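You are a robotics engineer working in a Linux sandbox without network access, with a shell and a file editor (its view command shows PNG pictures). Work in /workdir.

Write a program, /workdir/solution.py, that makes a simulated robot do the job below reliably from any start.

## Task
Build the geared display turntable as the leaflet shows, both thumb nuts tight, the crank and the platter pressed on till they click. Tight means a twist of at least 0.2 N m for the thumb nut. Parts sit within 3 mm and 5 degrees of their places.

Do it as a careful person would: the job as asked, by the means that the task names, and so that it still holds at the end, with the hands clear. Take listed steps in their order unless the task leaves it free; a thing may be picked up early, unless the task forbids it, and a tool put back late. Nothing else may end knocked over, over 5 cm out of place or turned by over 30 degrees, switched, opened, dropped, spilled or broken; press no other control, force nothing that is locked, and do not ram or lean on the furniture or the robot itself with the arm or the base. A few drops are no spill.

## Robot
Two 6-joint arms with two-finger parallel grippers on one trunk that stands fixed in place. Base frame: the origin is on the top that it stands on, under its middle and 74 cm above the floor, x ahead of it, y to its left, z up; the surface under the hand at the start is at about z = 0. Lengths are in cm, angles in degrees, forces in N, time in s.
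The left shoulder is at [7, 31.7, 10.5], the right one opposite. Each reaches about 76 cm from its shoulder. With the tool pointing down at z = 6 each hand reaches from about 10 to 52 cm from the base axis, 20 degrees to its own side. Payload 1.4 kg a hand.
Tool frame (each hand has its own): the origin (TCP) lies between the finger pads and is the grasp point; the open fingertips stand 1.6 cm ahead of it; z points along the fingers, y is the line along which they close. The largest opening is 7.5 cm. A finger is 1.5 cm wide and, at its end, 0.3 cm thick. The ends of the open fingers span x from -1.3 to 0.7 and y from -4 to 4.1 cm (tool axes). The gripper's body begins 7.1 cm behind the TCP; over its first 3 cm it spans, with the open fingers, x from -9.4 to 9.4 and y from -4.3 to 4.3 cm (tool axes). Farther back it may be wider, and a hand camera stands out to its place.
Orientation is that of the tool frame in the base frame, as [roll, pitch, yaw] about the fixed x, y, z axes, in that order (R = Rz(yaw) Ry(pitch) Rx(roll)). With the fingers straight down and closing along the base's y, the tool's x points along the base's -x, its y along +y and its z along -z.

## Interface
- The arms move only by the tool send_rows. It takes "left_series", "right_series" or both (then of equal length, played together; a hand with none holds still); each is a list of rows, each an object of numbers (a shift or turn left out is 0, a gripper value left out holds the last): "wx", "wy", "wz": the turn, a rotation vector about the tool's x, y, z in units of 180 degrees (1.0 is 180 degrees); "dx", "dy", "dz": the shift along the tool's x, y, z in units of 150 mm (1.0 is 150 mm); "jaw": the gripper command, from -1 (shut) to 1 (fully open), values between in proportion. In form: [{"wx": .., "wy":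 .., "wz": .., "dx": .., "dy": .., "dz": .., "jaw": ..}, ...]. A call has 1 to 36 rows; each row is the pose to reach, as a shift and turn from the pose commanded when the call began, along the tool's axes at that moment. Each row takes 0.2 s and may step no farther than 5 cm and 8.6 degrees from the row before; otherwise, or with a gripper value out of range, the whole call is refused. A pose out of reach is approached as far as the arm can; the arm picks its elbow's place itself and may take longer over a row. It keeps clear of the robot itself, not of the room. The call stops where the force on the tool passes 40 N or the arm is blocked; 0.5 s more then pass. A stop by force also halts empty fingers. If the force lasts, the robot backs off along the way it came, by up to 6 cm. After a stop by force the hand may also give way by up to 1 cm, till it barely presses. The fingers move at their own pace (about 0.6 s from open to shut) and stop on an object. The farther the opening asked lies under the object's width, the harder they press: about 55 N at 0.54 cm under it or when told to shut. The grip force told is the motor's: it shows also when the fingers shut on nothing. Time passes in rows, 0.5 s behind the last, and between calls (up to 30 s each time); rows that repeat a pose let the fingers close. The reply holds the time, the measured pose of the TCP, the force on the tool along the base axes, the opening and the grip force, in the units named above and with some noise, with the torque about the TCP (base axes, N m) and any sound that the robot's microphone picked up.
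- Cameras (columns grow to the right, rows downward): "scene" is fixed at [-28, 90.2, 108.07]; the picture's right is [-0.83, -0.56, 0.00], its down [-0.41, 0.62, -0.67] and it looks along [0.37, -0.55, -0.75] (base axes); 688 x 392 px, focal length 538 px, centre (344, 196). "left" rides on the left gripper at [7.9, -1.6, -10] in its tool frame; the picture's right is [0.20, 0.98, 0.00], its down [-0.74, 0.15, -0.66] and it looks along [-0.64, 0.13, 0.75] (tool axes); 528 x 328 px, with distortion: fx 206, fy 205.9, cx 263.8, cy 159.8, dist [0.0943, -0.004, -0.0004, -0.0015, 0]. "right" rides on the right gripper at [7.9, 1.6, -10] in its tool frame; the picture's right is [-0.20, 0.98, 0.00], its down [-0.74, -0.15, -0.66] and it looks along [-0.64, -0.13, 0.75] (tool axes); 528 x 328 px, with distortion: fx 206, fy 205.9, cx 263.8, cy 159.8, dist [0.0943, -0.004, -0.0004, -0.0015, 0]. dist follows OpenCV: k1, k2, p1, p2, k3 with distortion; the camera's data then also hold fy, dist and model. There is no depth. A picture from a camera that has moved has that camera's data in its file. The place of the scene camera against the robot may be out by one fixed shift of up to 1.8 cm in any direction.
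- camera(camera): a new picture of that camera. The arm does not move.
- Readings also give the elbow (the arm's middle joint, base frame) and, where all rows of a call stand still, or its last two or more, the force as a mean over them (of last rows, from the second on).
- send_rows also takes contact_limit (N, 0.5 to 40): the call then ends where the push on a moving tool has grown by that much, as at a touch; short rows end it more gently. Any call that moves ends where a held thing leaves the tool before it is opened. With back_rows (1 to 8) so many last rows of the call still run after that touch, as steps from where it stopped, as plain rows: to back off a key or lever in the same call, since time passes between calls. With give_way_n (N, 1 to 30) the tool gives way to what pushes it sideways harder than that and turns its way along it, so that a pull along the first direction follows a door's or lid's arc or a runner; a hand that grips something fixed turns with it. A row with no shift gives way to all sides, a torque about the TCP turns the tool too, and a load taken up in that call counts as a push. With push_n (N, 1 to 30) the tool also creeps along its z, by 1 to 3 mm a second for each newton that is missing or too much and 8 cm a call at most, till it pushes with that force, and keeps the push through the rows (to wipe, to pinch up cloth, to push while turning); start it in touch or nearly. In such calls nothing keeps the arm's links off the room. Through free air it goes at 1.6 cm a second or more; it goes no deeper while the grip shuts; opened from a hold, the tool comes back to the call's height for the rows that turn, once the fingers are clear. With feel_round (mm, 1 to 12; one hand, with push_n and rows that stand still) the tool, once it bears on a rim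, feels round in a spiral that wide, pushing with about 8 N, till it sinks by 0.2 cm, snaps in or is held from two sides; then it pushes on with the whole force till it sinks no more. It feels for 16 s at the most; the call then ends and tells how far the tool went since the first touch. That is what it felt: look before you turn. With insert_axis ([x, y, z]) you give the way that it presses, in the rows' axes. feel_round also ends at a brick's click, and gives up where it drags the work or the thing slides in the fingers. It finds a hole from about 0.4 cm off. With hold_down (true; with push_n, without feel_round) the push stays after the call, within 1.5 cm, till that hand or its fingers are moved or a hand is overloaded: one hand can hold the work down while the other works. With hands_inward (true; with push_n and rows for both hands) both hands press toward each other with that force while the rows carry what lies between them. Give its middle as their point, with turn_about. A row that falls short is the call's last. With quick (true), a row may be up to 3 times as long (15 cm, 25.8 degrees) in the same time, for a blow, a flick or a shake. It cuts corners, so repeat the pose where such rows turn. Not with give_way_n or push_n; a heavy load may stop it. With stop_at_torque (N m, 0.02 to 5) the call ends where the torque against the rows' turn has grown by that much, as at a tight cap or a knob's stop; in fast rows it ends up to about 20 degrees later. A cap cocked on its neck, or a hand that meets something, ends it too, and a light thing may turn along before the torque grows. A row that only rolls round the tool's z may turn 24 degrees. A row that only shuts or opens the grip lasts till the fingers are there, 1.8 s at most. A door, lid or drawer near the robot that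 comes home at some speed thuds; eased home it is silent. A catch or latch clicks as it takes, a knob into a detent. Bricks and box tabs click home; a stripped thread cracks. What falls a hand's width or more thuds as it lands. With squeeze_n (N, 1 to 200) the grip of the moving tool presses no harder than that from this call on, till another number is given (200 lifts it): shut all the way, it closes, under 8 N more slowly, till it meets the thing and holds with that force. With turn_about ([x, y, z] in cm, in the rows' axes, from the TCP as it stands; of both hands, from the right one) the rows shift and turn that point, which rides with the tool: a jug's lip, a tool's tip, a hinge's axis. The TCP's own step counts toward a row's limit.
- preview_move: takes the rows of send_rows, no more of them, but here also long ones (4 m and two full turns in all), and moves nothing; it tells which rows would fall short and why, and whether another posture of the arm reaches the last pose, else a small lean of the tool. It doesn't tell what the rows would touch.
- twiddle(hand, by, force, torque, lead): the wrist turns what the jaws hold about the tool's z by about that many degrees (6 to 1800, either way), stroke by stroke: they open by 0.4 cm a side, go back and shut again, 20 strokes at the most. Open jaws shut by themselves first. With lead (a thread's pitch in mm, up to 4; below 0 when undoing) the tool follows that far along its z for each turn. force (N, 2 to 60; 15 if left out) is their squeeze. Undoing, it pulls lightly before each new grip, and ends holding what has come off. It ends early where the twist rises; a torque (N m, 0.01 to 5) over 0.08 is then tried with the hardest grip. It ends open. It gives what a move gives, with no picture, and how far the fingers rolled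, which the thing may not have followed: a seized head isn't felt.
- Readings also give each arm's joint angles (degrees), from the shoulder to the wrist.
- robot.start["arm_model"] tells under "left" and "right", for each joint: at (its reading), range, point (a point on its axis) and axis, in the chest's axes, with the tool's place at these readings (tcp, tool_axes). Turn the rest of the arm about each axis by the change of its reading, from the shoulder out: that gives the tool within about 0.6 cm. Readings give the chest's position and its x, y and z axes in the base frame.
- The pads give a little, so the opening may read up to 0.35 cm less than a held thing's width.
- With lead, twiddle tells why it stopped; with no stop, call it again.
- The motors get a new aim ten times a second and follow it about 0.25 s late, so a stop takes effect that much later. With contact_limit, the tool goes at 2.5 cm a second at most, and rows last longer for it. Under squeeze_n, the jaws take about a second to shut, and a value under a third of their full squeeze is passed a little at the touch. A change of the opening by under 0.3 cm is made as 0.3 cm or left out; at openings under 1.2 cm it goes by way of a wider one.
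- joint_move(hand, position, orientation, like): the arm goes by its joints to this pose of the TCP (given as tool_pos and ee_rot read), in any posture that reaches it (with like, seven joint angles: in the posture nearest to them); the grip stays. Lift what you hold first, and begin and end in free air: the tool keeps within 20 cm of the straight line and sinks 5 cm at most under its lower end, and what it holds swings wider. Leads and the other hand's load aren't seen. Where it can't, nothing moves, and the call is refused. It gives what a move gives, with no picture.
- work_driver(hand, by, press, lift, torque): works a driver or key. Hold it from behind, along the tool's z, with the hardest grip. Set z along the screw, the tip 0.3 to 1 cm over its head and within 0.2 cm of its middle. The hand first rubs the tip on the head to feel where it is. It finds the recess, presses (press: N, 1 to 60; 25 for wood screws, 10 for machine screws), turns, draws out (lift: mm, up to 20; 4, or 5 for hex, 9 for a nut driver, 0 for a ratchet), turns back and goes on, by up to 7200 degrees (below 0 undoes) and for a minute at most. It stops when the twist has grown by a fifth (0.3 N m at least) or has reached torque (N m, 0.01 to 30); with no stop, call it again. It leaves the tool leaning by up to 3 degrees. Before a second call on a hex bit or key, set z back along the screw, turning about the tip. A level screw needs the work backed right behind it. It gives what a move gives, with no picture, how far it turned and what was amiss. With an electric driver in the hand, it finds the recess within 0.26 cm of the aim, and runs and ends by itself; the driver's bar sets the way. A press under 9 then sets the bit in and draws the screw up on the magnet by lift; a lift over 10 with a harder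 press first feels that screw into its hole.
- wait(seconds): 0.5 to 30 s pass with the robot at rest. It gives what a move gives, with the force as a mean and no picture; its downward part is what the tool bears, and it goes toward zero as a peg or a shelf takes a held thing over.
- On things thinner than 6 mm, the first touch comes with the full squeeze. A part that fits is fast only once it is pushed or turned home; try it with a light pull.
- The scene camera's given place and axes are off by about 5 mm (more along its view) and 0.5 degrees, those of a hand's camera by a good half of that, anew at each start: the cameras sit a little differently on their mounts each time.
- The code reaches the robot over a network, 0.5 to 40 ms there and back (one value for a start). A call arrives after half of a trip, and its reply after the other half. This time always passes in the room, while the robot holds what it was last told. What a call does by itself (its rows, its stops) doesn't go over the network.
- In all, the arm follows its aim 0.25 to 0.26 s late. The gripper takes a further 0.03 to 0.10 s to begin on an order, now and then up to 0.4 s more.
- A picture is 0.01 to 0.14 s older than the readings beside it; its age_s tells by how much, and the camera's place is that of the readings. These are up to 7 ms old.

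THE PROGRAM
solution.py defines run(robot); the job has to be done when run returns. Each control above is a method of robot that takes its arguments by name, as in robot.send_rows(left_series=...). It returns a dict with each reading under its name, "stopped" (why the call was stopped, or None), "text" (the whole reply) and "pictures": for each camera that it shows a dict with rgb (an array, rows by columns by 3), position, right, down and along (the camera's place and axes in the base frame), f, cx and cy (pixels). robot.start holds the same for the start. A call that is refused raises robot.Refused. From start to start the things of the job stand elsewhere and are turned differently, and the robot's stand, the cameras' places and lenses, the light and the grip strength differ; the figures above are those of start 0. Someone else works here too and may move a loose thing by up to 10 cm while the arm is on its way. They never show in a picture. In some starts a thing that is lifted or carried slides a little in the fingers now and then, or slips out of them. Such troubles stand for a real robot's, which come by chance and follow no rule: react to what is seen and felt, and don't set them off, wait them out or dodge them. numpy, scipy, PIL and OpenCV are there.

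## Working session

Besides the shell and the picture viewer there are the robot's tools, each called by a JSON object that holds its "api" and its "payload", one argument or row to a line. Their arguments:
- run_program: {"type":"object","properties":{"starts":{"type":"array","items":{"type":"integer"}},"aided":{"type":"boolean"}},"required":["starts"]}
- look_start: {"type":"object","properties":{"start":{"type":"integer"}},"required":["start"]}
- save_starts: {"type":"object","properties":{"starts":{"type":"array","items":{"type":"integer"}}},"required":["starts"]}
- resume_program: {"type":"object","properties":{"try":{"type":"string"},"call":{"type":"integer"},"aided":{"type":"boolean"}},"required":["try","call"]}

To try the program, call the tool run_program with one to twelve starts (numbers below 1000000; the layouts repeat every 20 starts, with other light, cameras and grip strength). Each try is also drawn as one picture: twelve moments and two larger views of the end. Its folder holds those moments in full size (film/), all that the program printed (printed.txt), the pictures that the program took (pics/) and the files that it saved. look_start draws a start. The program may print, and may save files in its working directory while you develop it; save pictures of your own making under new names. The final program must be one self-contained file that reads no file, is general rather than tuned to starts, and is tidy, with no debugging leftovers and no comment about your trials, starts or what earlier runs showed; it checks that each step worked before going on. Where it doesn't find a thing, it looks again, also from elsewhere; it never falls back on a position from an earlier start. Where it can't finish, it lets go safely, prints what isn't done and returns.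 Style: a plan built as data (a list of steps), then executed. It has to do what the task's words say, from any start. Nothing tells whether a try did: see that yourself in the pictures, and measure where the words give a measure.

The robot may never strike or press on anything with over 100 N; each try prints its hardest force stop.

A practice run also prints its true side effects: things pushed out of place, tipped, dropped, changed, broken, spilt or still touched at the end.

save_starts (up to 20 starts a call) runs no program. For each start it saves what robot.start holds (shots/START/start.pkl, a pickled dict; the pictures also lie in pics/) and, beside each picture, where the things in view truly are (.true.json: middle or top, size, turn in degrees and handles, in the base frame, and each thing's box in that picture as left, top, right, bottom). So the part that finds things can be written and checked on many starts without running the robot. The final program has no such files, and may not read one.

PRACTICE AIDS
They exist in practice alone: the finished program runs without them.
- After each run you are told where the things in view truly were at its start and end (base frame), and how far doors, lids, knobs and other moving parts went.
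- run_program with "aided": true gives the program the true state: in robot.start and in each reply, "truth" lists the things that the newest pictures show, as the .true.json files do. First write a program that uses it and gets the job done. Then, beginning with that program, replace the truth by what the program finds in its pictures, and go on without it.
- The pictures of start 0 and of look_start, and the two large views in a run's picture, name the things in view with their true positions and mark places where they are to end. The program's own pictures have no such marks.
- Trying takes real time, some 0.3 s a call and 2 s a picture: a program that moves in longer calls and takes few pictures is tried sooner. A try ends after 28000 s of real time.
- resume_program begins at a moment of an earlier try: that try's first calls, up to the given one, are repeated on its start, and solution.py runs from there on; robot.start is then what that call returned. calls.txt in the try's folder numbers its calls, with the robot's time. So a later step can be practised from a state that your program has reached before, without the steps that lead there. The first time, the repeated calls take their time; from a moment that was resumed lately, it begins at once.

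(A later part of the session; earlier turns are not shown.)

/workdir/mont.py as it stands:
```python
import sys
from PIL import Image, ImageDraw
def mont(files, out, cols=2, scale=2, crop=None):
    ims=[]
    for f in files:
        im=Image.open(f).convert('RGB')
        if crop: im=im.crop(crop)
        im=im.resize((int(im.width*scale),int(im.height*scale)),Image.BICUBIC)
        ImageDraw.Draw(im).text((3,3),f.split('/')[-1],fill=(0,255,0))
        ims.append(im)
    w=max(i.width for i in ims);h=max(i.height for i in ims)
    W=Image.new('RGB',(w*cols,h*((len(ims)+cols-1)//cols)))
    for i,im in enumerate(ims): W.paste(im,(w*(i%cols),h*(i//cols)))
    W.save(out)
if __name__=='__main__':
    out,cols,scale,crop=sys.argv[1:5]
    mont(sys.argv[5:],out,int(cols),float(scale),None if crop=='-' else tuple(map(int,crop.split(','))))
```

View /workdir/v/a.png

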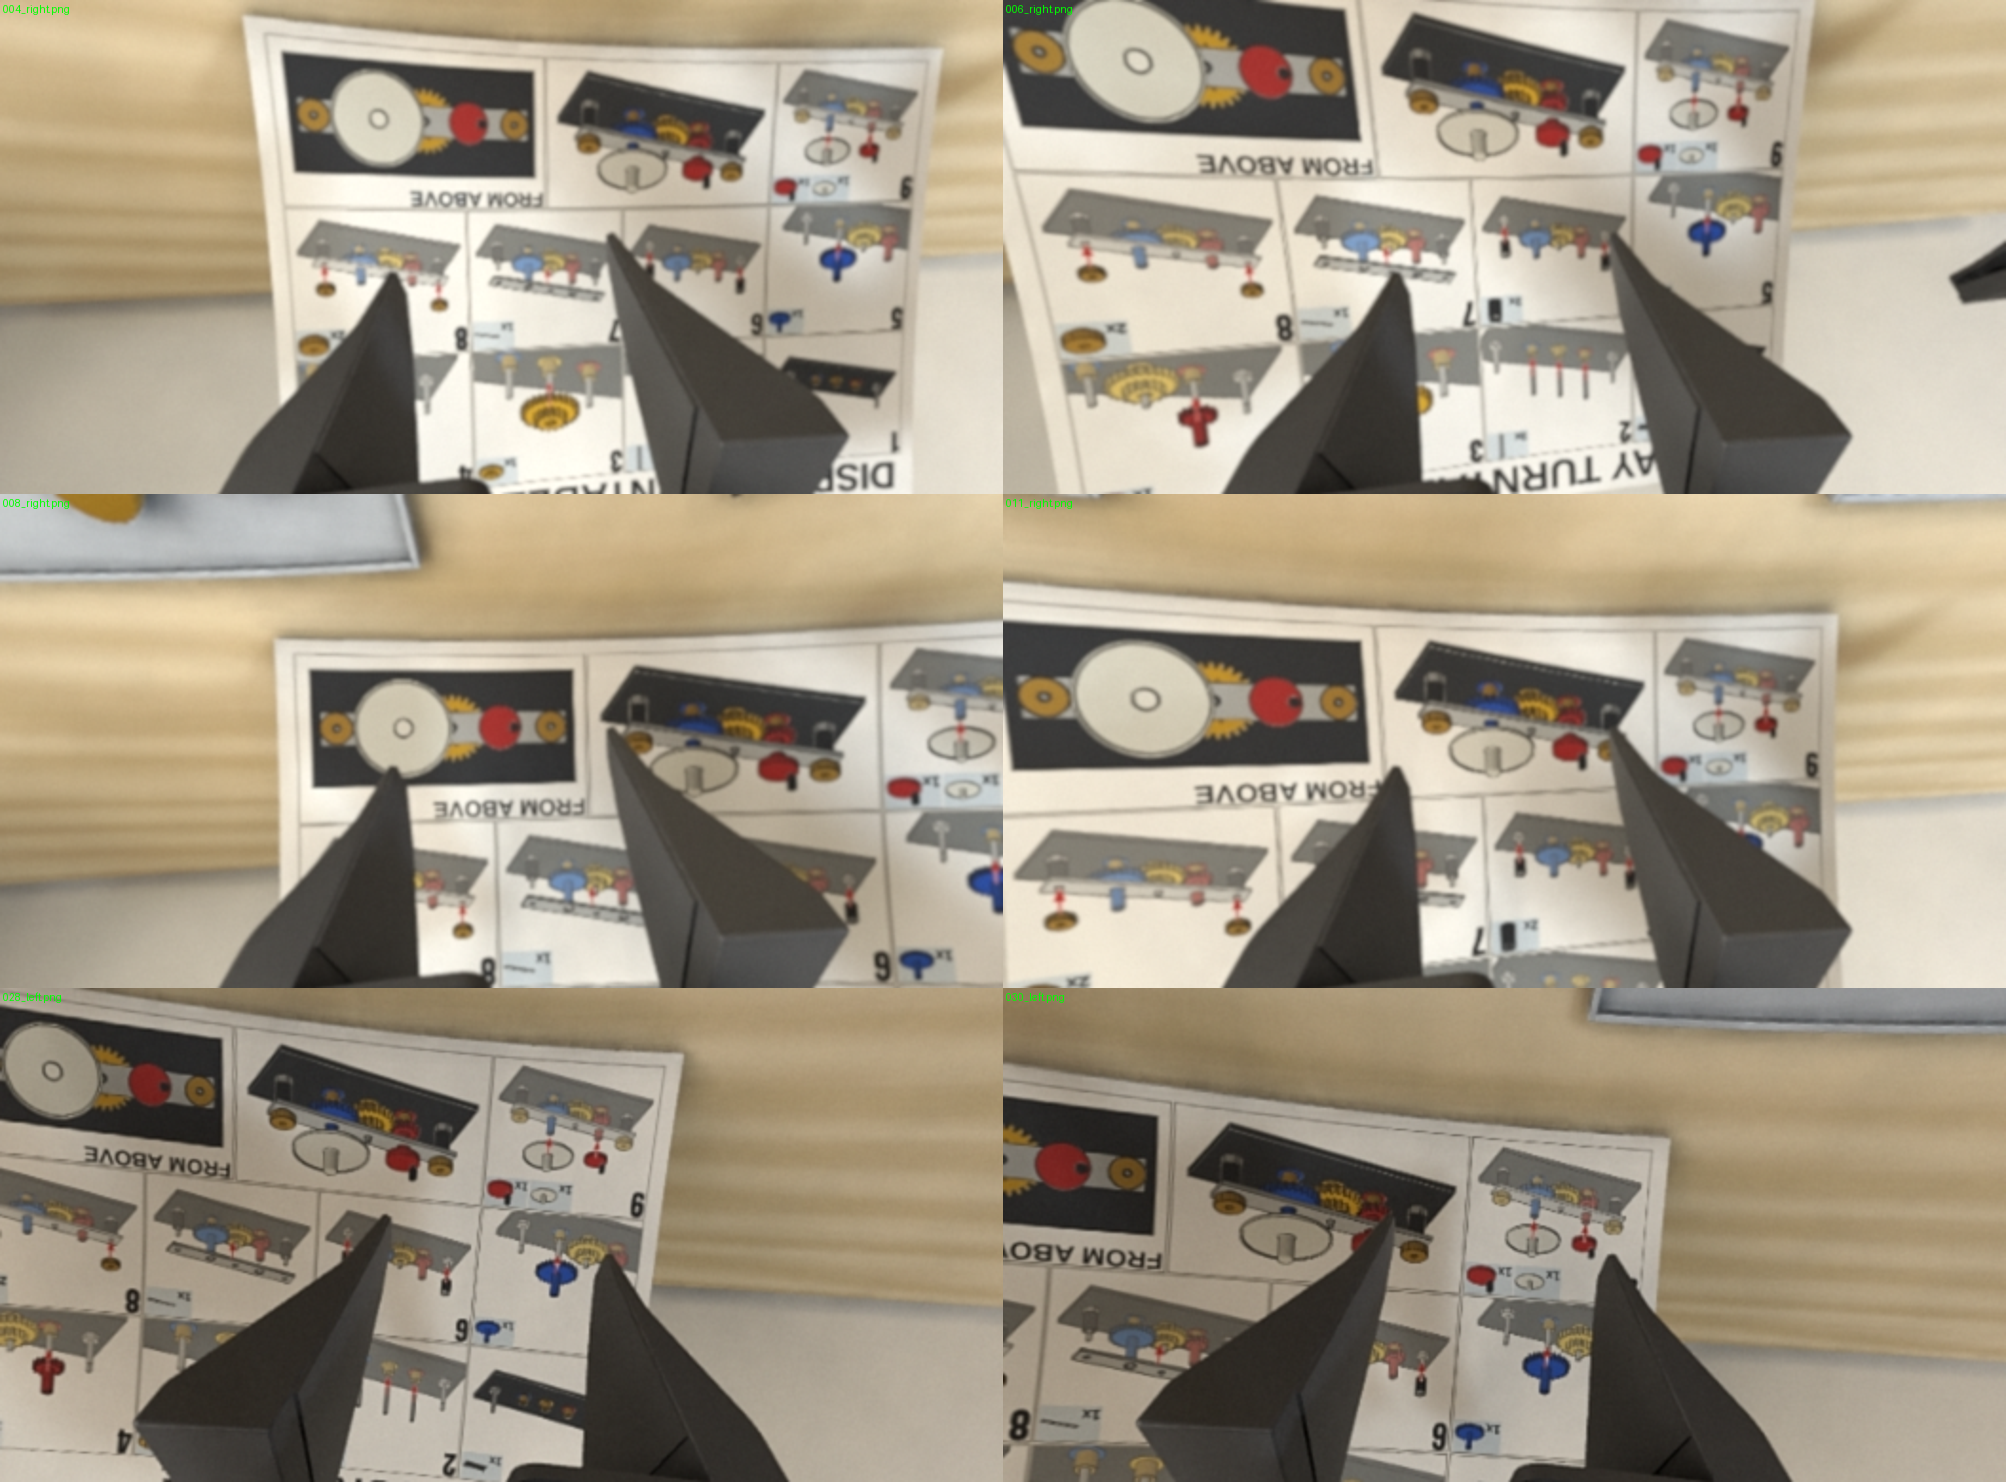

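```bash
cd /workdir; P=runs/003_start1/pics; python3 mont.py v/a.png 2 1.9 0,0,528,260 $P/014_right.png $P/033_left.png $P/017_right.png $P/019_right.png $P/022_right.png $P/024_right.png;  python3 mont.py v/b.png 2 1.9 0,0,528,260 $P/035_left.png $P/037_left.png $P/039_left.png $P/041_left.png
```

```text
(no output)
```

View /workdir/v/a.png

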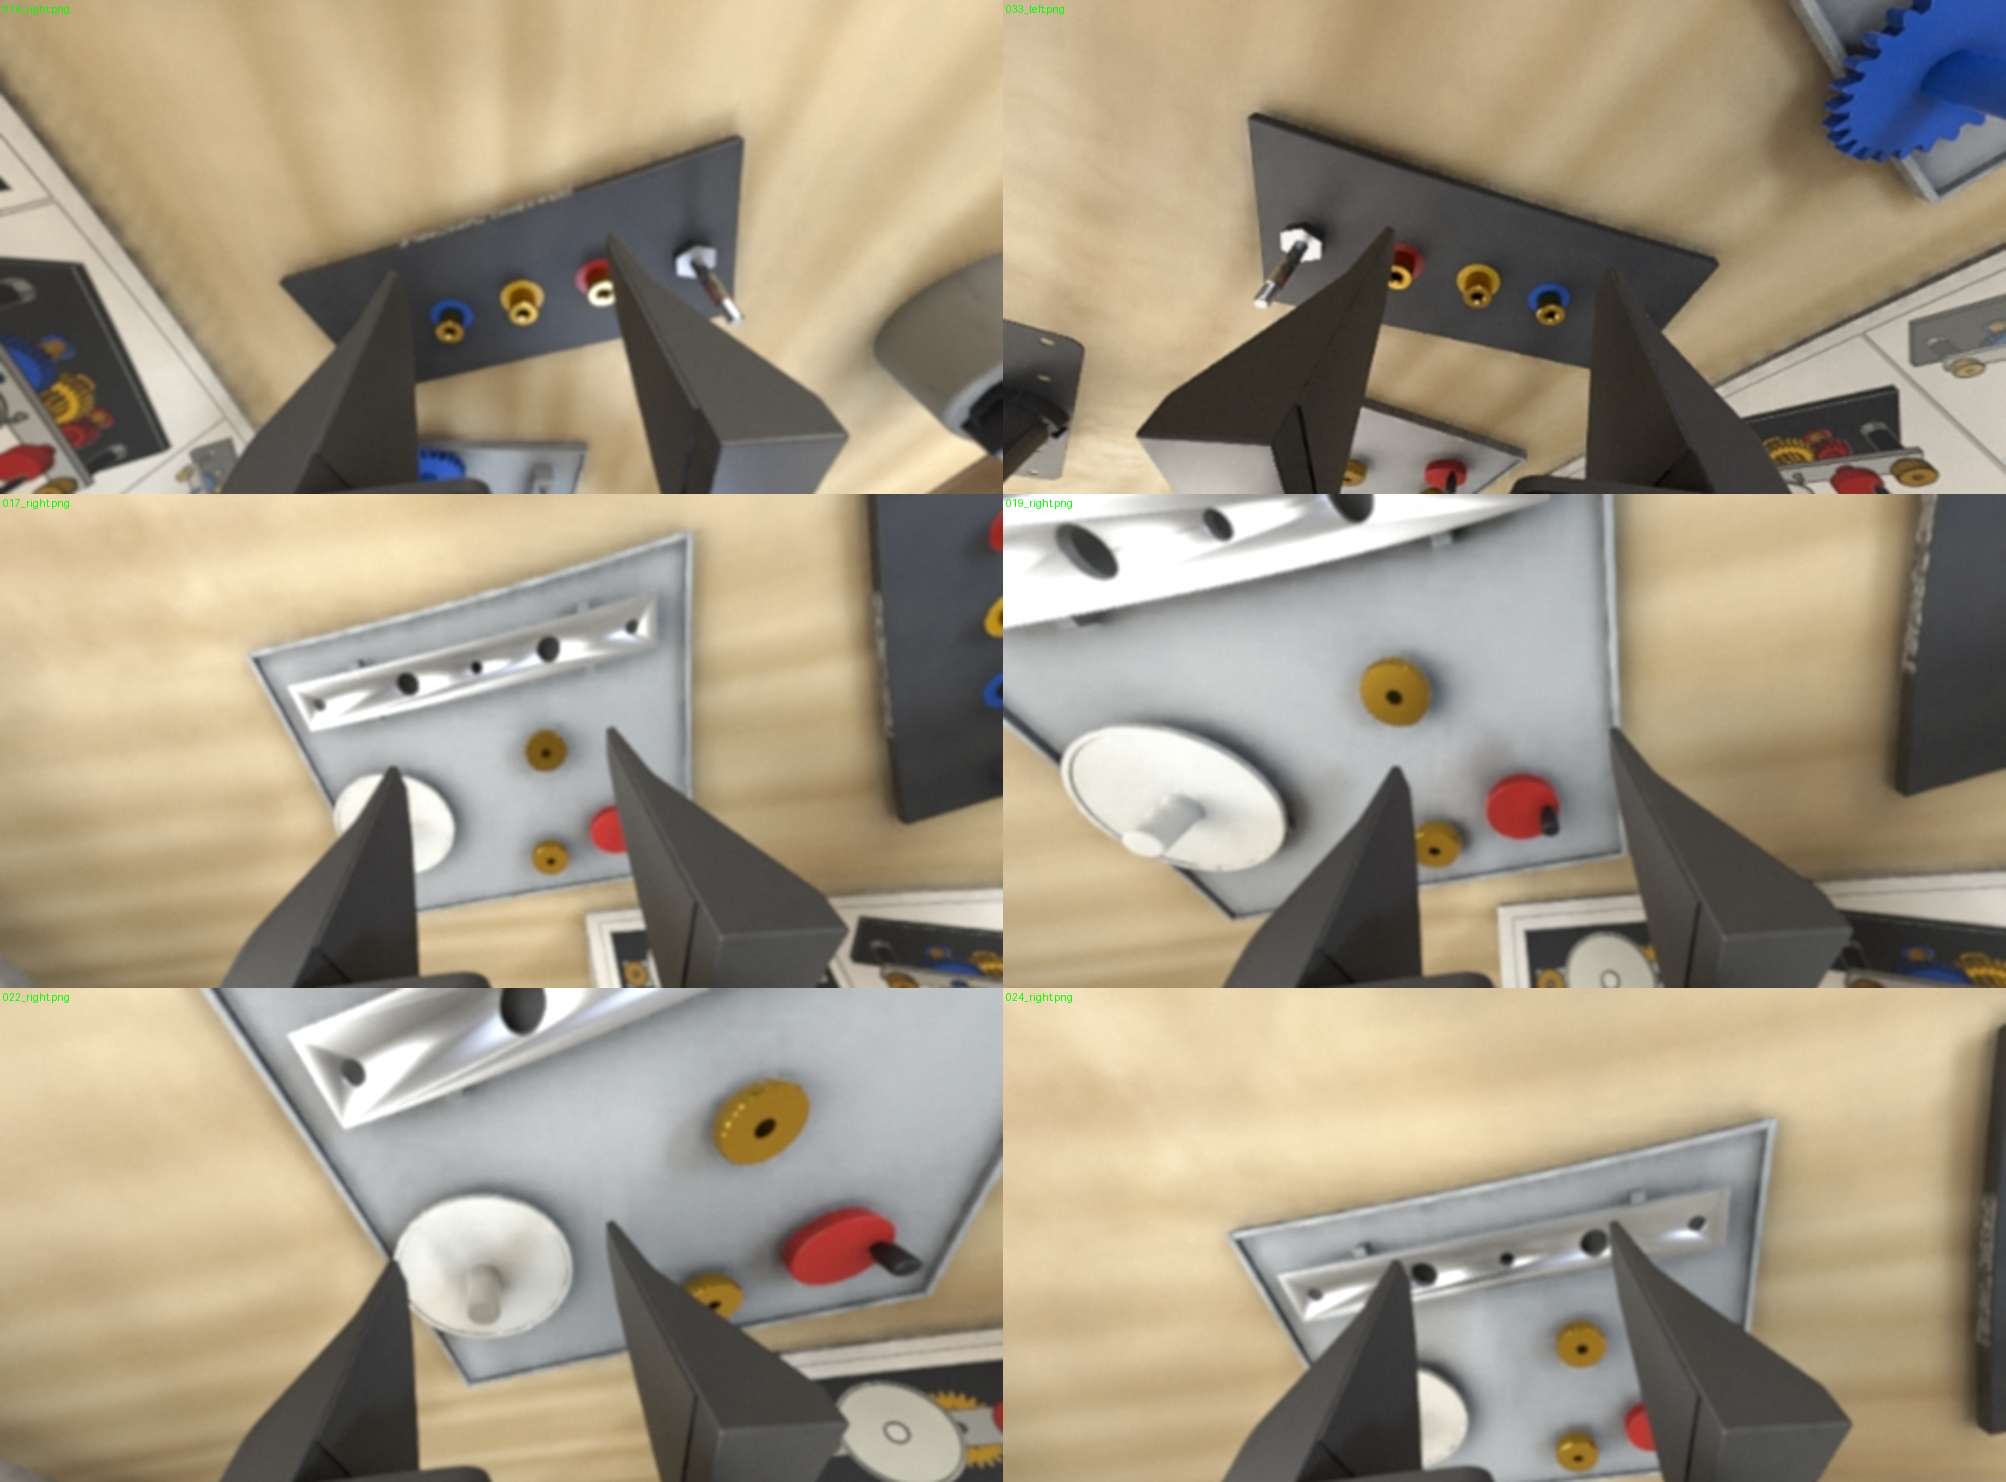

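View /workdir/v/b.png

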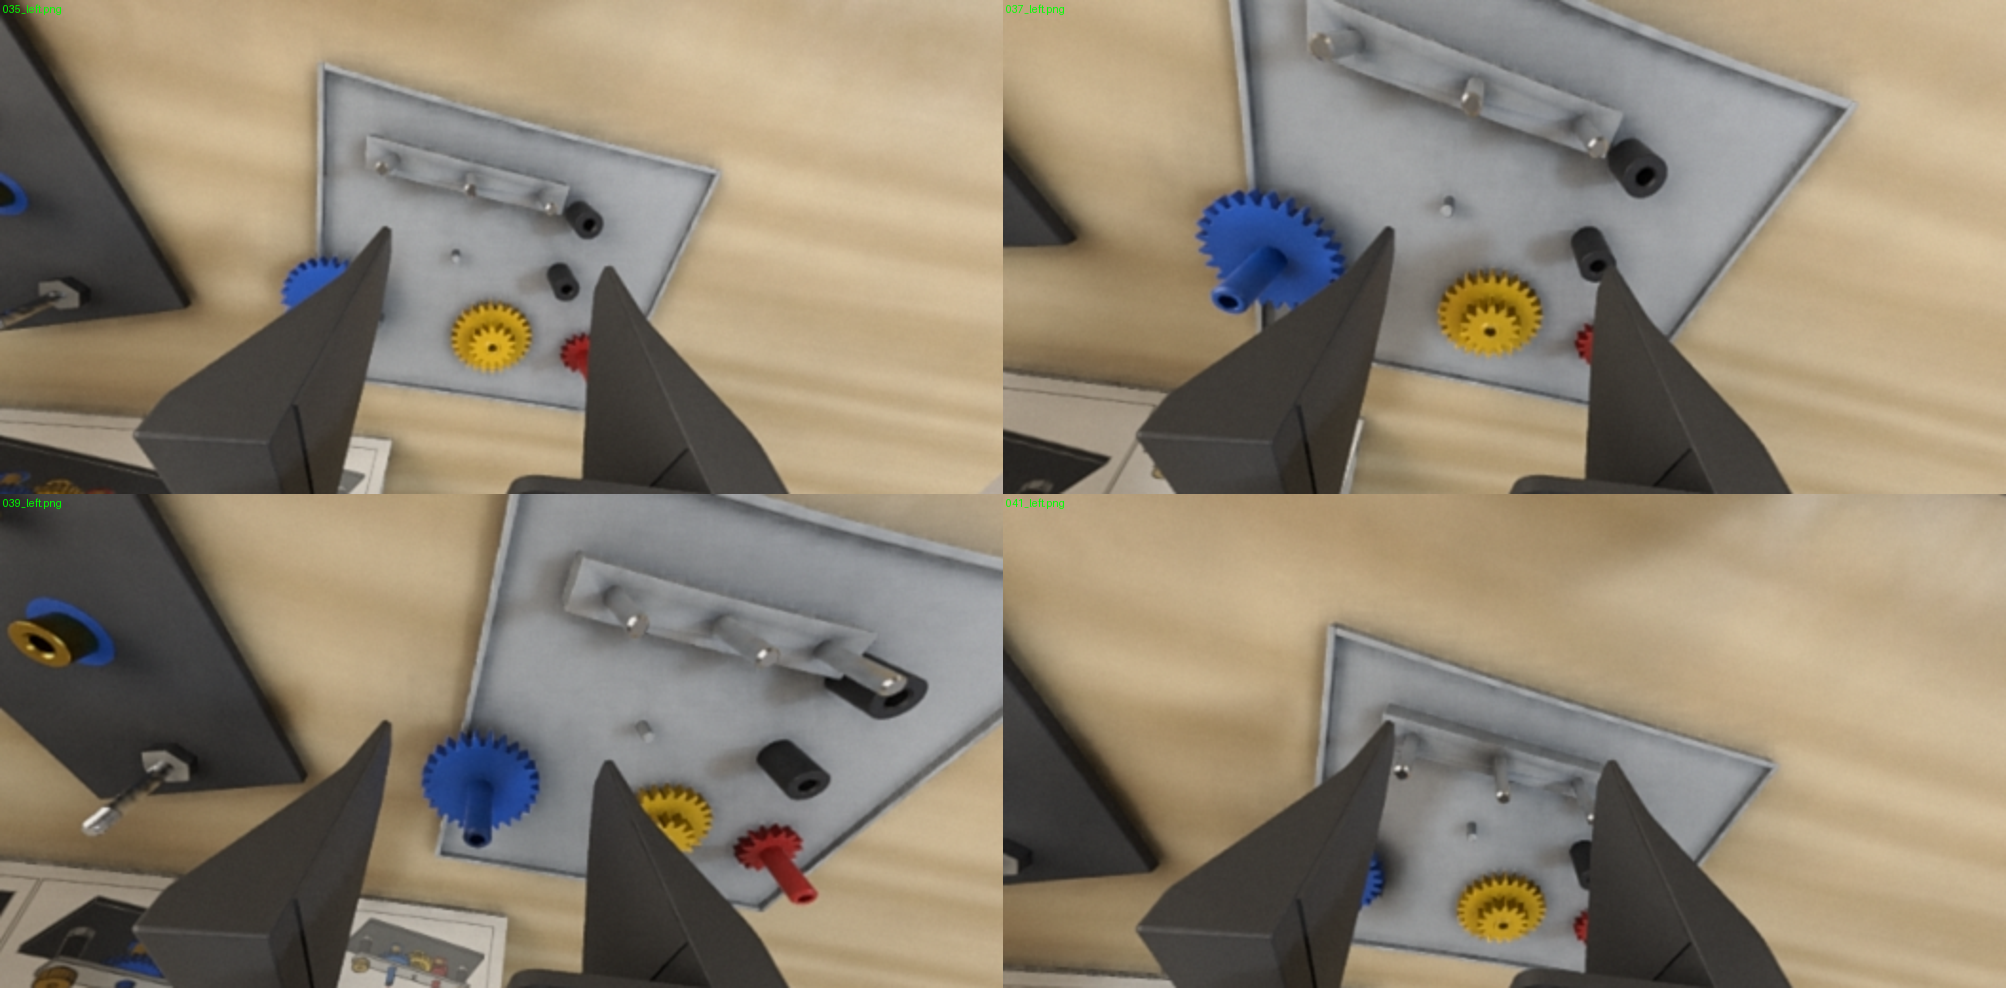

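```bash
cd /workdir; cat > lab.py <<'EOF'
import numpy as np, pickle, os, sys, time
from scipy.spatial.transform import Rotation as Rot
np.set_printoptions(precision=2, suppress=True, linewidth=200)
def rpy(R): return Rot.from_matrix(R).as_euler('xyz', degrees=True)
def mat(e): return Rot.from_euler('xyz', e, degrees=True).as_matrix()
DOWN = np.diag([-1., 1., -1.])
def Rz(a): return Rot.from_euler('z', a, degrees=True).as_matrix()
def Ry(a): return Rot.from_euler('y', a, degrees=True).as_matrix()
def Rx(a): return Rot.from_euler('x', a, degrees=True).as_matrix()
def rv(R): return Rot.from_matrix(R).as_rotvec()
def ex(v): return Rot.from_rotvec(v).as_matrix()
CAM = {'left': np.array([7.9, -1.6, -10]), 'right': np.array([7.9, 1.6, -10])}
ALONG = {'left': np.array([-.64, .13, .75]), 'right': np.array([-.64, -.13, .75])}
IDX=[0,1,3,4,5,6]
class Kin:
    def __init__(s, start, h):
        m=start['arm_model'][h]
        c=np.array([0,0,10.5])
        s.q0=np.array(m['at'])[IDX]; s.P=np.array(m['point'])[IDX]+c; s.A=np.array(m['axis'])[IDX]
        s.A/=np.linalg.norm(s.A,axis=1)[:,None]
        s.p0=np.array(m['tcp'])+c
        u,_,v=np.linalg.svd(np.array(m['tool_axes']).T); s.R0=u@v
    def fk(s,q,jac=False):
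        R=np.eye(3);t=np.zeros(3);ax=[];pt=[]
        for a,p,d in zip(s.A,s.P,np.radians(q-s.q0)):
            ax.append(R@a);pt.append(R@p+t)
            Q=ex(a*d); t=R@(p-Q@p)+t; R=R@Q
        p=R@s.p0+t
        if jac: return p,R@s.R0,np.array([np.r_[np.cross(a,p-o),a] for a,o in zip(ax,pt)]).T
        return p,R@s.R0
    def ik(s,p,R,q):
        q=np.array(q,float)
        for _ in range(20):
            pp,RR,J=s.fk(q,True)
            e=np.r_[p-pp,rv(R@RR.T)]
            q+=np.clip(np.degrees(np.linalg.solve(J,e)),-20,20)
            if abs(e).max()<1e-6:break
        return q
class Lab:
    def __init__(s,robot):
        s.r=robot; s.log=[]; s.cmd={}; s.last=robot.start
        s.k={h:Kin(robot.start,h) for h in ('left','right')} if 'arm_model' in robot.start else None
    def meas(s,h): return np.array(s.last[h+'_tool_pos']),mat(s.last[h+'_ee_rot'])
    def q(s,h): return np.array(s.last[h+'_joint angles'])[IDX]
    def rec(s,tag,h,r):
        if 'clock' in r: s.last=r
        s.log.append(dict(tag=tag,h=h,r=r,last=s.last,cmd=s.cmd.get(h)))
        return r
    def go(s,h,p,R,tag='go'):
        try: r=s.r.joint_move(hand=h,position=[float(x) for x in p],orientation=[float(x) for x in rpy(R)])
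        except s.r.Refused as e:
            print('refused',h,p,e); return None
        s.cmd[h]=(np.array(p,float),R); return s.rec(tag,h,r)
    def rows(s,h,poses,tag='rows',jaw=None,**kw):
        p0,R0=s.cmd[h]; rows=[]
        for p,R in poses:
            d=R0.T@(p-p0)/15; w=rv(R0.T@R)/np.pi
            row=dict(zip(('dx','dy','dz','wx','wy','wz'),map(float,np.r_[d,w])))
            if jaw is not None: row['jaw']=jaw
            rows.append(row)
        r=s.r.send_rows(**{h+'_series':rows},**kw)
        s.cmd[h]=(np.array(poses[-1][0],float),poses[-1][1]); return s.rec(tag,h,r)
    def line(s,h,p,R,n=None,**kw):
        p0,R0=s.cmd[h]; w=rv(R0.T@R); p=np.array(p,float)
        n=n or max(1,int(np.ceil(max(np.linalg.norm(p-p0)/2.5,np.degrees(np.linalg.norm(w))/7))))
        return s.rows(h,[(p0+(p-p0)*k/n,R0@ex(w*k/n)) for k in range(1,n+1)],**kw)
    def snap(s,h,tag='snap'): return s.rec(tag,h,s.r.camera(camera=h))
    def view(s,h,target,dist,yaw,tilt,tag='view'):
        R=Rz(yaw)@Ry(-tilt)@DOWN
        cam=np.array(target)-dist*(R@ALONG[h])
        if s.go(h,cam-R@CAM[h],R): return s.snap(h,tag)
    def show(s,h,tag=''):
        p,R=s.meas(h); pc,Rc=s.cmd[h]; k=s.k[h]
        qm=k.ik(p,R,s.q(h)); qc=k.ik(pc,Rc,qm)
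        print(f'{tag:8s}',s.last['clock'],'p',p,'e',p-pc,'q',qm,'lag',qc-qm,'F',s.last[h+'_force'],s.last['stopped'] or '')
    def save(s): pickle.dump(dict(start=s.r.start,log=s.log),open('log.pkl','wb'))
EOF
cat > solution.py <<'EOF'
import sys; sys.path.insert(0,'/workdir')
from lab import *
def run(robot):
    L=Lab(robot); h='right'; k=L.k[h]
    L.go(h,[28,-28,16],DOWN); L.show(h)
    p0=np.array([25.2,-4.4,9]); R0=Rz(60)@DOWN
    L.go(h,p0+[0,0,5],R0); L.show(h)
    r=L.line(h,p0,R0); L.show(h); print(r.keys()); print(r['text'])
    print('fk check',k.fk(L.q(h))[0],L.meas(h)[0],L.q(h))
    r=L.rec('wait',h,robot.wait(seconds=2)); L.show(h,'wait')
    r=L.rec('wait',h,robot.wait(seconds=10)); L.show(h,'wait')
    q0=k.ik(p0,R0,L.q(h))
    for j in range(6):
        amp=[2.5,2.5,2.5,5,5,9][j]
        for a in [1,0.6,0.2,-0.2,-0.6,-0.8,-1,-1.04,-1.08,-0.4,0,0.4,0.8,1,0]:
            q=q0.copy(); q[j]+=a*amp
            L.line(h,*k.fk(q)); L.show(h,f'j{j} {a*amp:.1f}')
    L.save()
EOF
```

```text
(no output)
```

{"api": "run_program", "payload": {
  "starts": [1],
  "aided": true
}}

```text
start 1: the program ran to its end; ended at 82 s after 95 calls; force stops 0; side effects: none; picture: runs/004_start1/film.png
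truly, at the start (base frame, cm): turntable base middle [25.2, -2.4, 2.8], turned 18.0 degrees; axle middle [23.2, 24.8, 3.0], turned -93.0 degrees; small gear middle [33.7, 30.5, 2.4], turned -93.0 degrees; double gear middle [33.4, 23.8, 1.4], turned -93.0 degrees; tall gear middle [31.6, 13.8, 3.0], turned -34.0 degrees; spacer middle [28.1, 27.4, 1.8], turned -93.0 degrees; spacer middle [24.1, 27.6, 1.8], turned -56.0 degrees; bridge middle [21.6, -28.8, 1.7], turned -88.0 degrees; thumb nut middle [35.5, -26.1, 1.2], turned 97.0 degrees; thumb nut middle [27.2, -25.3, 1.2], turned -88.0 degrees; hand crank middle [33.9, -21.3, 1.9], turned -88.0 degrees; platter middle [30.8, -36.2, 2.3], turned -33.0 degrees; platter tray middle [28.7, -28.5, 0.7], turned -88.0 degrees; gear tray middle [29.4, 23.5, 1.0], turned -93.0 degrees; turntable leaflet middle [52.8, -3.6, 13.3], turned -93.0 degrees
truly, at the end (base frame, cm): turntable base middle [25.2, -2.4, 2.8], turned 18.0 degrees; axle middle [23.2, 24.8, 3.0], turned -93.0 degrees; small gear middle [33.7, 30.5, 2.4], turned -93.0 degrees; double gear middle [33.4, 23.8, 1.4], turned -93.0 degrees; tall gear middle [31.6, 13.8, 3.0], turned -34.0 degrees; spacer middle [28.1, 27.4, 1.8], turned -93.0 degrees; spacer middle [24.1, 27.6, 1.8], turned -56.0 degrees; bridge middle [21.6, -28.8, 1.7], turned -88.0 degrees; thumb nut middle [27.2, -25.3, 1.2], turned -88.0 degrees; hand crank middle [33.9, -21.3, 1.9], turned -88.0 degrees; gear tray middle [29.4, 23.5, 1.0], turned -93.0 degrees; platter tray middle [28.7, -28.5, 0.7], turned -88.0 degrees; turntable leaflet middle [52.8, -3.6, 13.3], turned -93.0 degrees
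1.57 -5.74] lag [-0.09 -0.88 -0.2  -0.48 -1.56 -0.29] F [0.2, 0.1, 0.0] 
j5 9.0   71.9 p [24.63 -4.43  8.49] e [-0.   -0.42 -0.51] q [54.04 21.39 88.52 71.7  90.48  0.95] lag [-0.08 -0.9  -0.24 -0.48 -0.47  2.02] F [0.3, 1.2, -0.4] 
j5 5.4   72.6 p [24.64 -4.42  8.49] e [-0.21 -0.24 -0.51] q [54.11 21.32 88.59 71.59 90.49  0.51] lag [-0.15 -0.83 -0.31 -0.37 -0.49 -1.15] F [-0.1, 0.8, -1.0] 
j5 1.8   73.3 p [24.82 -4.54  8.51] e [-0.26 -0.21 -0.49] q [54.15 21.3  88.57 71.6  90.47 -2.65] lag [-0.18 -0.81 -0.29 -0.38 -0.47 -1.59] F [-0.2, 0.9, -0.5] 
j5 -1.8  74.1 p [25.12 -4.71  8.52] e [-0.2  -0.24 -0.48] q [54.04 21.32 88.53 71.61 90.47 -6.36] lag [-0.08 -0.82 -0.25 -0.39 -0.46 -1.48] F [0.1, 1.9, -0.8] 
j5 -5.4  74.8 p [25.31 -4.84  8.54] e [-0.26 -0.25 -0.46] q [54.15 21.21 88.64 71.58 90.55 -9.85] lag [-0.18 -0.71 -0.35 -0.36 -0.55 -1.59] F [0.3, 1.4, 0.0] 
j5 -7.2  75.5 p [25.49 -4.87  8.52] e [-0.2  -0.22 -0.48] q [ 54.12  21.33  88.52  71.58  90.51 -11.98] lag [-0.16 -0.83 -0.23 -0.36 -0.51 -1.26] F [0.4, 0.8, -0.1] 
j5 -9.0  76.2 p [25.63 -4.94  8.54] e [-0.19 -0.24 -0.46] q [ 54.12  21.29  88.53  71.6   90.56 -13.88] lag [-0.16 -0.79 -0.24 -0.37 -0.55 -1.16] F [0.4, 1.8, 0.6] 
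j5 -9.4  76.9 p [25.67 -4.95  8.54] e [-0.18 -0.24 -0.46] q [ 54.09  21.31  88.49  71.63  90.47 -14.5 ] lag [-0.13 -0.82 -0.2  -0.4  -0.47 -0.89] F [0.2, 1.3, -0.9] 
j5 -9.7  77.7 p [25.69 -4.97  8.53] e [-0.18 -0.25 -0.47] q [ 54.1   21.29  88.55  71.59  90.48 -14.9 ] lag [-0.14 -0.79 -0.26 -0.37 -0.48 -0.86] F [1.1, 0.0, 0.2] 
j5 -3.6  78.4 p [25.44 -4.85  8.53] e [-0.   -0.32 -0.47] q [ 54.11  21.32  88.5   71.61  90.49 -11.29] lag [-0.15 -0.83 -0.21 -0.39 -0.49  1.65] F [1.1, 0.4, 0.3] 
j5 0.0   79.1 p [25.21 -4.72  8.53] e [ 0.01 -0.32 -0.47] q [54.08 21.38 88.43 71.65 90.5  -7.61] lag [-0.12 -0.88 -0.14 -0.42 -0.5   1.58] F [0.6, 0.2, -0.8] 
j5 3.6   79.8 p [24.95 -4.6   8.54] e [-0.02 -0.35 -0.46] q [54.07 21.24 88.57 71.56 90.49 -3.83] lag [-0.11 -0.75 -0.28 -0.34 -0.49  1.39] F [0.7, 0.6, -0.7] 
j5 7.2   80.5 p [24.68 -4.44  8.55] e [-0.06 -0.35 -0.45] q [54.14 21.22 88.57 71.6  90.51 -0.25] lag [-0.18 -0.73 -0.29 -0.38 -0.51  1.42] F [0.0, 1.1, -0.2] 
j5 9.0   81.2 p [24.54 -4.3   8.55] e [-0.09 -0.29 -0.45] q [54.16 21.31 88.46 71.65 90.45  1.96] lag [-0.2  -0.81 -0.17 -0.43 -0.45  1.  ] F [0.6, 1.0, 0.0] 
j5 0.0   82.2 p [24.85 -4.55  8.56] e [-0.35 -0.15 -0.44] q [54.25 21.2  88.59 71.59 90.49 -3.74] lag [-0.29 -0.7  -0.3  -0.37 -0.49 -2.29] F [0.7, 1.2, -0.1]
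```

```bash
cd /workdir; head -n 105 runs/004_start1/printed.txt | cut -c1-150 | sed 's/ p \[[^]]*\] e \[[^]]*\]//' | awk 'NR<=4 || NR>=21'
```

```text
         1.1 q [ 3.77 -1.02 96.49 83.49 89.36  3.47] lag [ 0.57 -0.19  1.36 -0.13  0.64  0.87] F [0.3, 
         2.3 q [53.83 19.74 77.97 82.2  89.89 -4.87] lag [ 0.13  0.9  -1.25  0.45  0.11 -1.17] F [-2.3, -2
         3.2 q [53.98 19.73 87.   73.89 89.86 -5.62] lag [-0.02  0.77  1.28 -2.67  0.14 -0.42] F [-0.4, -0
dict_keys(['stopped', 'text', 'clock', 'left_tool_pos', 'left_ee_rot', 'left_force', 'left_ft_torque', 'left_grip_width', 'left_grasp_force', 'left_jo
right_elbow: [12.39, -21.2, 35.41]
right joints allow a turn about the tool's z of: [130.0, -110.0]
chest position: [0.0, -0.02, 10.51]
chest axes: [[1.0, 0.0, 0.0], [0.0, 1.0, 0.0], [0.0, 0.0, 1.0]]
fk check [24.79 -4.77 10.09] [24.82 -4.78 10.07] [54.  19.7 87.  73.9 89.8 -5.6]
wait     5.7 q [53.96 19.7  87.31 72.2  89.82 -5.64] lag [ 0.    0.79  0.97 -0.98  0.18 -0.4 ] F [0.5, 1.0
wait     16.2 q [53.89 19.79 87.43 72.19 89.84 -5.71] lag [ 0.07  0.7   0.86 -0.97  0.16 -0.33] F [0.0, 0.
j0 2.5   17.0 q [55.87 19.76 87.56 72.   89.83 -5.63] lag [ 0.6   0.74  0.73 -0.78  0.17 -0.41] F [-0.1, 1
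j0 1.5   17.7 q [55.65 19.82 87.63 72.06 89.85 -5.64] lag [-0.19  0.67  0.65 -0.84  0.15 -0.39] F [0.6, 0.
j0 0.5   18.4 q [54.92 19.8  87.69 71.92 89.84 -5.68] lag [-0.46  0.69  0.59 -0.7   0.16 -0.36] F [-0.1, 0
j0 -0.5  19.1 q [53.87 19.74 87.92 71.66 89.83 -5.73] lag [-0.41  0.76  0.37 -0.43  0.17 -0.31] F [-1.5, 0
j0 -1.5  19.9 q [52.8  19.77 87.92 71.62 89.83 -5.69] lag [-0.34  0.72  0.36 -0.4   0.17 -0.34] F [-0.2, 1
j0 -2.0  20.6 q [52.43 19.78 87.91 71.62 89.83 -5.77] lag [-0.47  0.72  0.37 -0.4   0.17 -0.27] F [-0.1, 0
j0 -2.5  21.3 q [51.93 19.85 87.83 71.73 89.84 -5.67] lag [-0.47  0.64  0.45 -0.51  0.16 -0.37] F [-1.1, -
j0 -2.6  22.0 q [51.79 19.85 87.88 71.69 89.84 -5.71] lag [-0.43  0.64  0.41 -0.47  0.16 -0.33] F [-0.7, 0
j0 -2.7  22.7 q [51.78 19.83 87.92 71.66 89.84 -5.72] lag [-0.52  0.66  0.36 -0.44  0.16 -0.32] F [-0.6, 1
j0 -1.0  23.4 q [52.29 19.87 87.85 71.7  89.84 -5.71] lag [ 0.67  0.62  0.44 -0.47  0.16 -0.33] F [0.5, -0
j0 0.0   24.1 q [53.48 19.85 87.86 71.71 89.84 -5.72] lag [ 0.48  0.65  0.43 -0.49  0.16 -0.32] F [0.3, -1
j0 1.0   25.0 q [54.45 19.85 87.87 71.69 89.84 -5.65] lag [ 0.51  0.64  0.41 -0.47  0.16 -0.39] F [0.2, -0
j0 2.0   25.7 q [55.42 19.84 87.87 71.71 89.84 -5.68] lag [ 0.54  0.65  0.42 -0.49  0.16 -0.36] F [0.8, -0
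j0 2.5   26.4 q [55.81 19.83 87.9  71.68 89.84 -5.69] lag [ 0.65  0.67  0.38 -0.46  0.16 -0.35] F [1.5, 1.
j0 0.0   27.1 q [54.5  19.85 87.95 71.62 89.84 -5.7 ] lag [-0.54  0.64  0.34 -0.4   0.16 -0.34] F [-0.6, 0
j1 2.5   27.8 q [54.31 22.01 88.06 71.65 89.87 -5.69] lag [-0.34  0.98  0.22 -0.43  0.13 -0.35] F [-0.7, -
j1 1.5   28.6 q [54.3  22.14 87.97 71.81 89.89 -5.69] lag [-0.34 -0.15  0.32 -0.59  0.11 -0.34] F [-0.8, -
j1 0.5   29.3 q [54.28 22.08 87.96 71.78 89.88 -5.72] lag [-0.32 -1.09  0.32 -0.56  0.12 -0.32] F [-0.1, 1
j1 -0.5  30.0 q [54.26 21.47 87.92 71.73 89.81 -5.74] lag [-0.29 -1.48  0.36 -0.51  0.19 -0.3 ] F [0.2, 2.
j1 -1.5  30.8 q [54.24 20.07 87.97 71.67 89.87 -5.66] lag [-0.28 -1.08  0.32 -0.45  0.13 -0.38] F [1.6, 1.
j1 -2.0  31.5 q [54.22 19.99 88.02 71.61 89.86 -5.68] lag [-0.26 -1.49  0.26 -0.38  0.14 -0.36] F [0.6, 3.
j1 -2.5  32.2 q [54.2  19.4  87.99 71.62 89.9  -5.7 ] lag [-0.24 -1.4   0.29 -0.4   0.1  -0.34] F [0.2, 1.
j1 -2.6  33.0 q [54.25 19.23 87.88 71.69 89.88 -5.64] lag [-0.29 -1.34  0.4  -0.47  0.12 -0.39] F [1.2, 3.
j1 -2.7  33.7 q [54.17 19.05 88.   71.66 89.87 -5.73] lag [-0.21 -1.25  0.28 -0.43  0.13 -0.31] F [0.6, 1.
j1 -1.0  34.4 q [54.17 19.05 88.09 71.57 89.87 -5.73] lag [-0.21  0.44  0.2  -0.34  0.13 -0.31] F [1.1, -0
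j1 0.0   35.1 q [54.22 19.17 88.02 71.51 89.87 -5.67] lag [-0.26  1.33  0.26 -0.29  0.13 -0.36] F [0.3, -0
j1 1.0   35.8 q [54.25 20.33 88.   71.48 89.88 -5.65] lag [-0.29  1.17  0.28 -0.26  0.12 -0.39] F [-0.1, -
j1 2.0   36.6 q [54.23 21.27 88.01 71.54 89.88 -5.67] lag [-0.27  1.23  0.28 -0.32  0.12 -0.37] F [-1.2, 0
j1 2.5   37.3 q [54.28 21.78 88.01 71.52 89.93 -5.62] lag [-0.32  1.22  0.27 -0.3   0.07 -0.42] F [-0.1, 0
j1 0.0   38.0 q [54.22 21.74 87.98 71.6  89.93 -5.67] lag [-0.26 -1.24  0.31 -0.38  0.07 -0.36] F [1.5, 1.
j2 2.5   38.7 q [54.23 21.69 90.07 71.56 89.93 -5.66] lag [-0.27 -1.2   0.71 -0.34  0.07 -0.38] F [1.2, 3.
j2 1.5   39.4 q [54.19 21.72 90.06 71.66 89.84 -5.7 ] lag [-0.23 -1.22 -0.28 -0.43  0.16 -0.34] F [0.9, 0.
j2 0.5   40.4 q [54.19 21.62 89.61 71.61 89.88 -5.7 ] lag [-0.23 -1.12 -0.82 -0.38  0.12 -0.34] F [-0.5, -
j2 -0.5  41.1 q [54.2  21.7  88.76 71.66 89.91 -5.69] lag [-0.24 -1.21 -0.98 -0.44  0.09 -0.34] F [-0.1, -
j2 -1.5  41.8 q [54.18 21.66 87.92 71.55 89.91 -5.72] lag [-0.22 -1.16 -1.13 -0.32  0.09 -0.32] F [0.1, -0
j2 -2.0  42.5 q [54.19 21.56 87.46 71.49 89.95 -5.7 ] lag [-0.23 -1.06 -1.17 -0.27  0.05 -0.33] F [0.3, 0.
j2 -2.5  43.2 q [54.19 21.68 86.87 71.56 89.91 -5.7 ] lag [-0.23 -1.19 -1.08 -0.34  0.09 -0.33] F [-0.4, -
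j2 -2.6  44.0 q [54.2  21.6  86.94 71.47 89.9  -5.7 ] lag [-0.24 -1.11 -1.25 -0.25  0.1  -0.34] F [-0.2, 0
j2 -2.7  44.7 q [54.21 21.61 86.75 71.55 89.89 -5.68] lag [-0.25 -1.12 -1.16 -0.33  0.11 -0.35] F [-0.4, -
j2 -1.0  45.4 q [54.19 21.61 86.76 71.55 89.89 -5.71] lag [-0.23 -1.11  0.53 -0.33  0.11 -0.33] F [1.5, 3.
j2 0.0   46.1 q [54.17 21.66 87.18 71.58 89.84 -5.73] lag [-0.21 -1.17  1.1  -0.35  0.16 -0.31] F [1.7, 2.
j2 1.0   46.8 q [54.13 21.63 88.18 71.62 89.84 -5.77] lag [-0.17 -1.13  1.11 -0.4   0.16 -0.27] F [1.4, 2.
j2 2.0   47.5 q [54.16 21.61 89.27 71.65 89.85 -5.73] lag [-0.2  -1.12  1.02 -0.43  0.15 -0.31] F [1.4, 3.
j2 2.5   48.3 q [54.2  21.63 89.75 71.65 89.9  -5.69] lag [-0.24 -1.13  1.04 -0.43  0.1  -0.35] F [2.2, 2.
j2 0.0   49.0 q [54.17 21.58 89.68 71.57 89.88 -5.72] lag [-0.21 -1.09 -1.39 -0.35  0.12 -0.32] F [0.2, 0.
j3 5.0   49.8 q [54.14 21.53 89.42 75.09 89.91 -5.72] lag [-0.18 -1.04 -1.14  1.13  0.1  -0.31] F [-0.6, 0
j3 3.0   50.5 q [54.15 21.44 89.4  74.9  89.88 -5.72] lag [-0.19 -0.94 -1.12 -0.68  0.13 -0.32] F [-0.7, 0
j3 1.0   51.2 q [54.17 21.55 89.02 73.47 89.9  -5.72] lag [-0.21 -1.06 -0.73 -1.24  0.1  -0.32] F [-0.2, -
j3 -1.0  52.0 q [54.16 21.41 89.16 71.26 89.88 -5.63] lag [-0.2  -0.91 -0.87 -1.04  0.12 -0.41] F [0.3, 0.
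j3 -3.0  52.7 q [54.12 21.45 89.12 69.05 89.86 -5.68] lag [-0.16 -0.95 -0.83 -0.82  0.14 -0.36] F [-0.2, 1
j3 -4.0  53.4 q [54.15 21.39 89.19 67.82 89.94 -5.65] lag [-0.19 -0.9  -0.9  -0.6   0.06 -0.39] F [0.0, 1.
j3 -5.0  54.1 q [54.19 21.42 89.11 67.07 89.97 -5.6 ] lag [-0.23 -0.93 -0.82 -0.85  0.04 -0.43] F [-0.5, -
j3 -5.2  54.9 q [54.1  21.46 89.07 66.77 89.83 -5.69] lag [-0.14 -0.97 -0.79 -0.75  0.17 -0.34] F [-0.5, -
j3 -5.4  55.6 q [54.08 21.46 89.06 66.68 89.82 -5.71] lag [-0.12 -0.97 -0.78 -0.86  0.18 -0.33] F [-1.6, -
j3 -2.0  56.3 q [54.12 21.42 89.04 67.64 89.91 -5.67] lag [-0.16 -0.92 -0.76  1.58  0.09 -0.36] F [1.0, 1.
j3 0.0   57.0 q [54.14 21.42 89.   69.99 89.94 -5.66] lag [-0.18 -0.93 -0.72  1.23  0.06 -0.38] F [-0.1, -
j3 2.0   57.7 q [54.14 21.49 88.94 72.4  89.89 -5.75] lag [-0.18 -0.99 -0.66  0.82  0.12 -0.28] F [-1.0, -
j3 4.0   58.5 q [54.2  21.43 89.03 74.18 89.86 -5.68] lag [-0.24 -0.94 -0.75  1.05  0.14 -0.36] F [-0.7, -
j3 5.0   59.2 q [54.11 21.37 89.08 75.19 89.87 -5.76] lag [-0.15 -0.88 -0.8   1.03  0.13 -0.27] F [0.0, 1.
j3 0.0   59.9 q [54.19 21.41 88.93 72.99 89.93 -5.7 ] lag [-0.23 -0.92 -0.64 -1.76  0.07 -0.33] F [0.1, -1
j4 5.0   60.6 q [54.16 21.42 88.65 72.1  93.44 -5.74] lag [-0.2  -0.93 -0.37 -0.87  1.57 -0.29] F [-1.5, -
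j4 3.0   61.5 q [54.15 21.44 88.58 71.82 93.8  -5.65] lag [-0.19 -0.94 -0.29 -0.6  -0.8  -0.38] F [0.5, 0.
j4 1.0   62.2 q [54.13 21.37 88.62 71.81 92.09 -5.67] lag [-0.17 -0.88 -0.34 -0.59 -1.09 -0.37] F [0.3, 0.
j4 -1.0  63.1 q [54.09 21.34 88.65 71.62 89.96 -5.71] lag [-0.13 -0.85 -0.37 -0.4  -0.96 -0.33] F [1.3, 1.
j4 -3.0  63.8 q [54.13 21.34 88.68 71.66 88.26 -5.67] lag [-0.17 -0.85 -0.39 -0.44 -1.26 -0.37] F [-0.5, 0
j4 -4.0  64.5 q [54.13 21.34 88.65 71.6  87.15 -5.67] lag [-0.17 -0.84 -0.37 -0.38 -1.14 -0.36] F [0.0, 1.
j4 -5.0  65.2 q [54.1  21.38 88.61 71.63 85.94 -5.71] lag [-0.14 -0.88 -0.32 -0.41 -0.94 -0.32] F [0.8, 0.
j4 -5.2  65.9 q [54.11 21.42 88.5  71.73 85.64 -5.71] lag [-0.15 -0.92 -0.21 -0.51 -0.84 -0.33] F [0.8, 0.
j4 -5.4  66.7 q [54.13 21.42 88.49 71.73 85.64 -5.68] lag [-0.17 -0.93 -0.21 -0.51 -1.04 -0.35] F [0.3, 0.
j4 -2.0  67.4 q [54.1  21.44 88.48 71.71 86.75 -5.71] lag [-0.14 -0.94 -0.2  -0.49  1.25 -0.33] F [0.4, 0.
j4 0.0   68.1 q [54.1  21.33 88.62 71.57 88.85 -5.7 ] lag [-0.14 -0.83 -0.34 -0.35  1.15 -0.34] F [0.4, -0
j4 2.0   68.8 q [54.1  21.33 88.61 71.6  90.76 -5.7 ] lag [-0.13 -0.83 -0.32 -0.38  1.24 -0.34] F [0.3, 0.
j4 4.0   69.5 q [54.08 21.36 88.52 71.65 92.77 -5.72] lag [-0.12 -0.87 -0.23 -0.43  1.23 -0.32] F [0.6, 0.
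j4 5.0   70.3 q [54.05 21.43 88.42 71.76 93.98 -5.76] lag [-0.09 -0.94 -0.14 -0.54  1.02 -0.28] F [-0.8, -
j4 0.0   71.0 q [54.05 21.37 88.48 71.7  91.57 -5.74] lag [-0.09 -0.88 -0.2  -0.48 -1.56 -0.29] F [0.2, 0.
j5 9.0   71.9 q [54.04 21.39 88.52 71.7  90.48  0.95] lag [-0.08 -0.9  -0.24 -0.48 -0.47  2.02] F [0.3, 1.
j5 5.4   72.6 q [54.11 21.32 88.59 71.59 90.49  0.51] lag [-0.15 -0.83 -0.31 -0.37 -0.49 -1.15] F [-0.1, 0
j5 1.8   73.3 q [54.15 21.3  88.57 71.6  90.47 -2.65] lag [-0.18 -0.81 -0.29 -0.38 -0.47 -1.59] F [-0.2, 0
```

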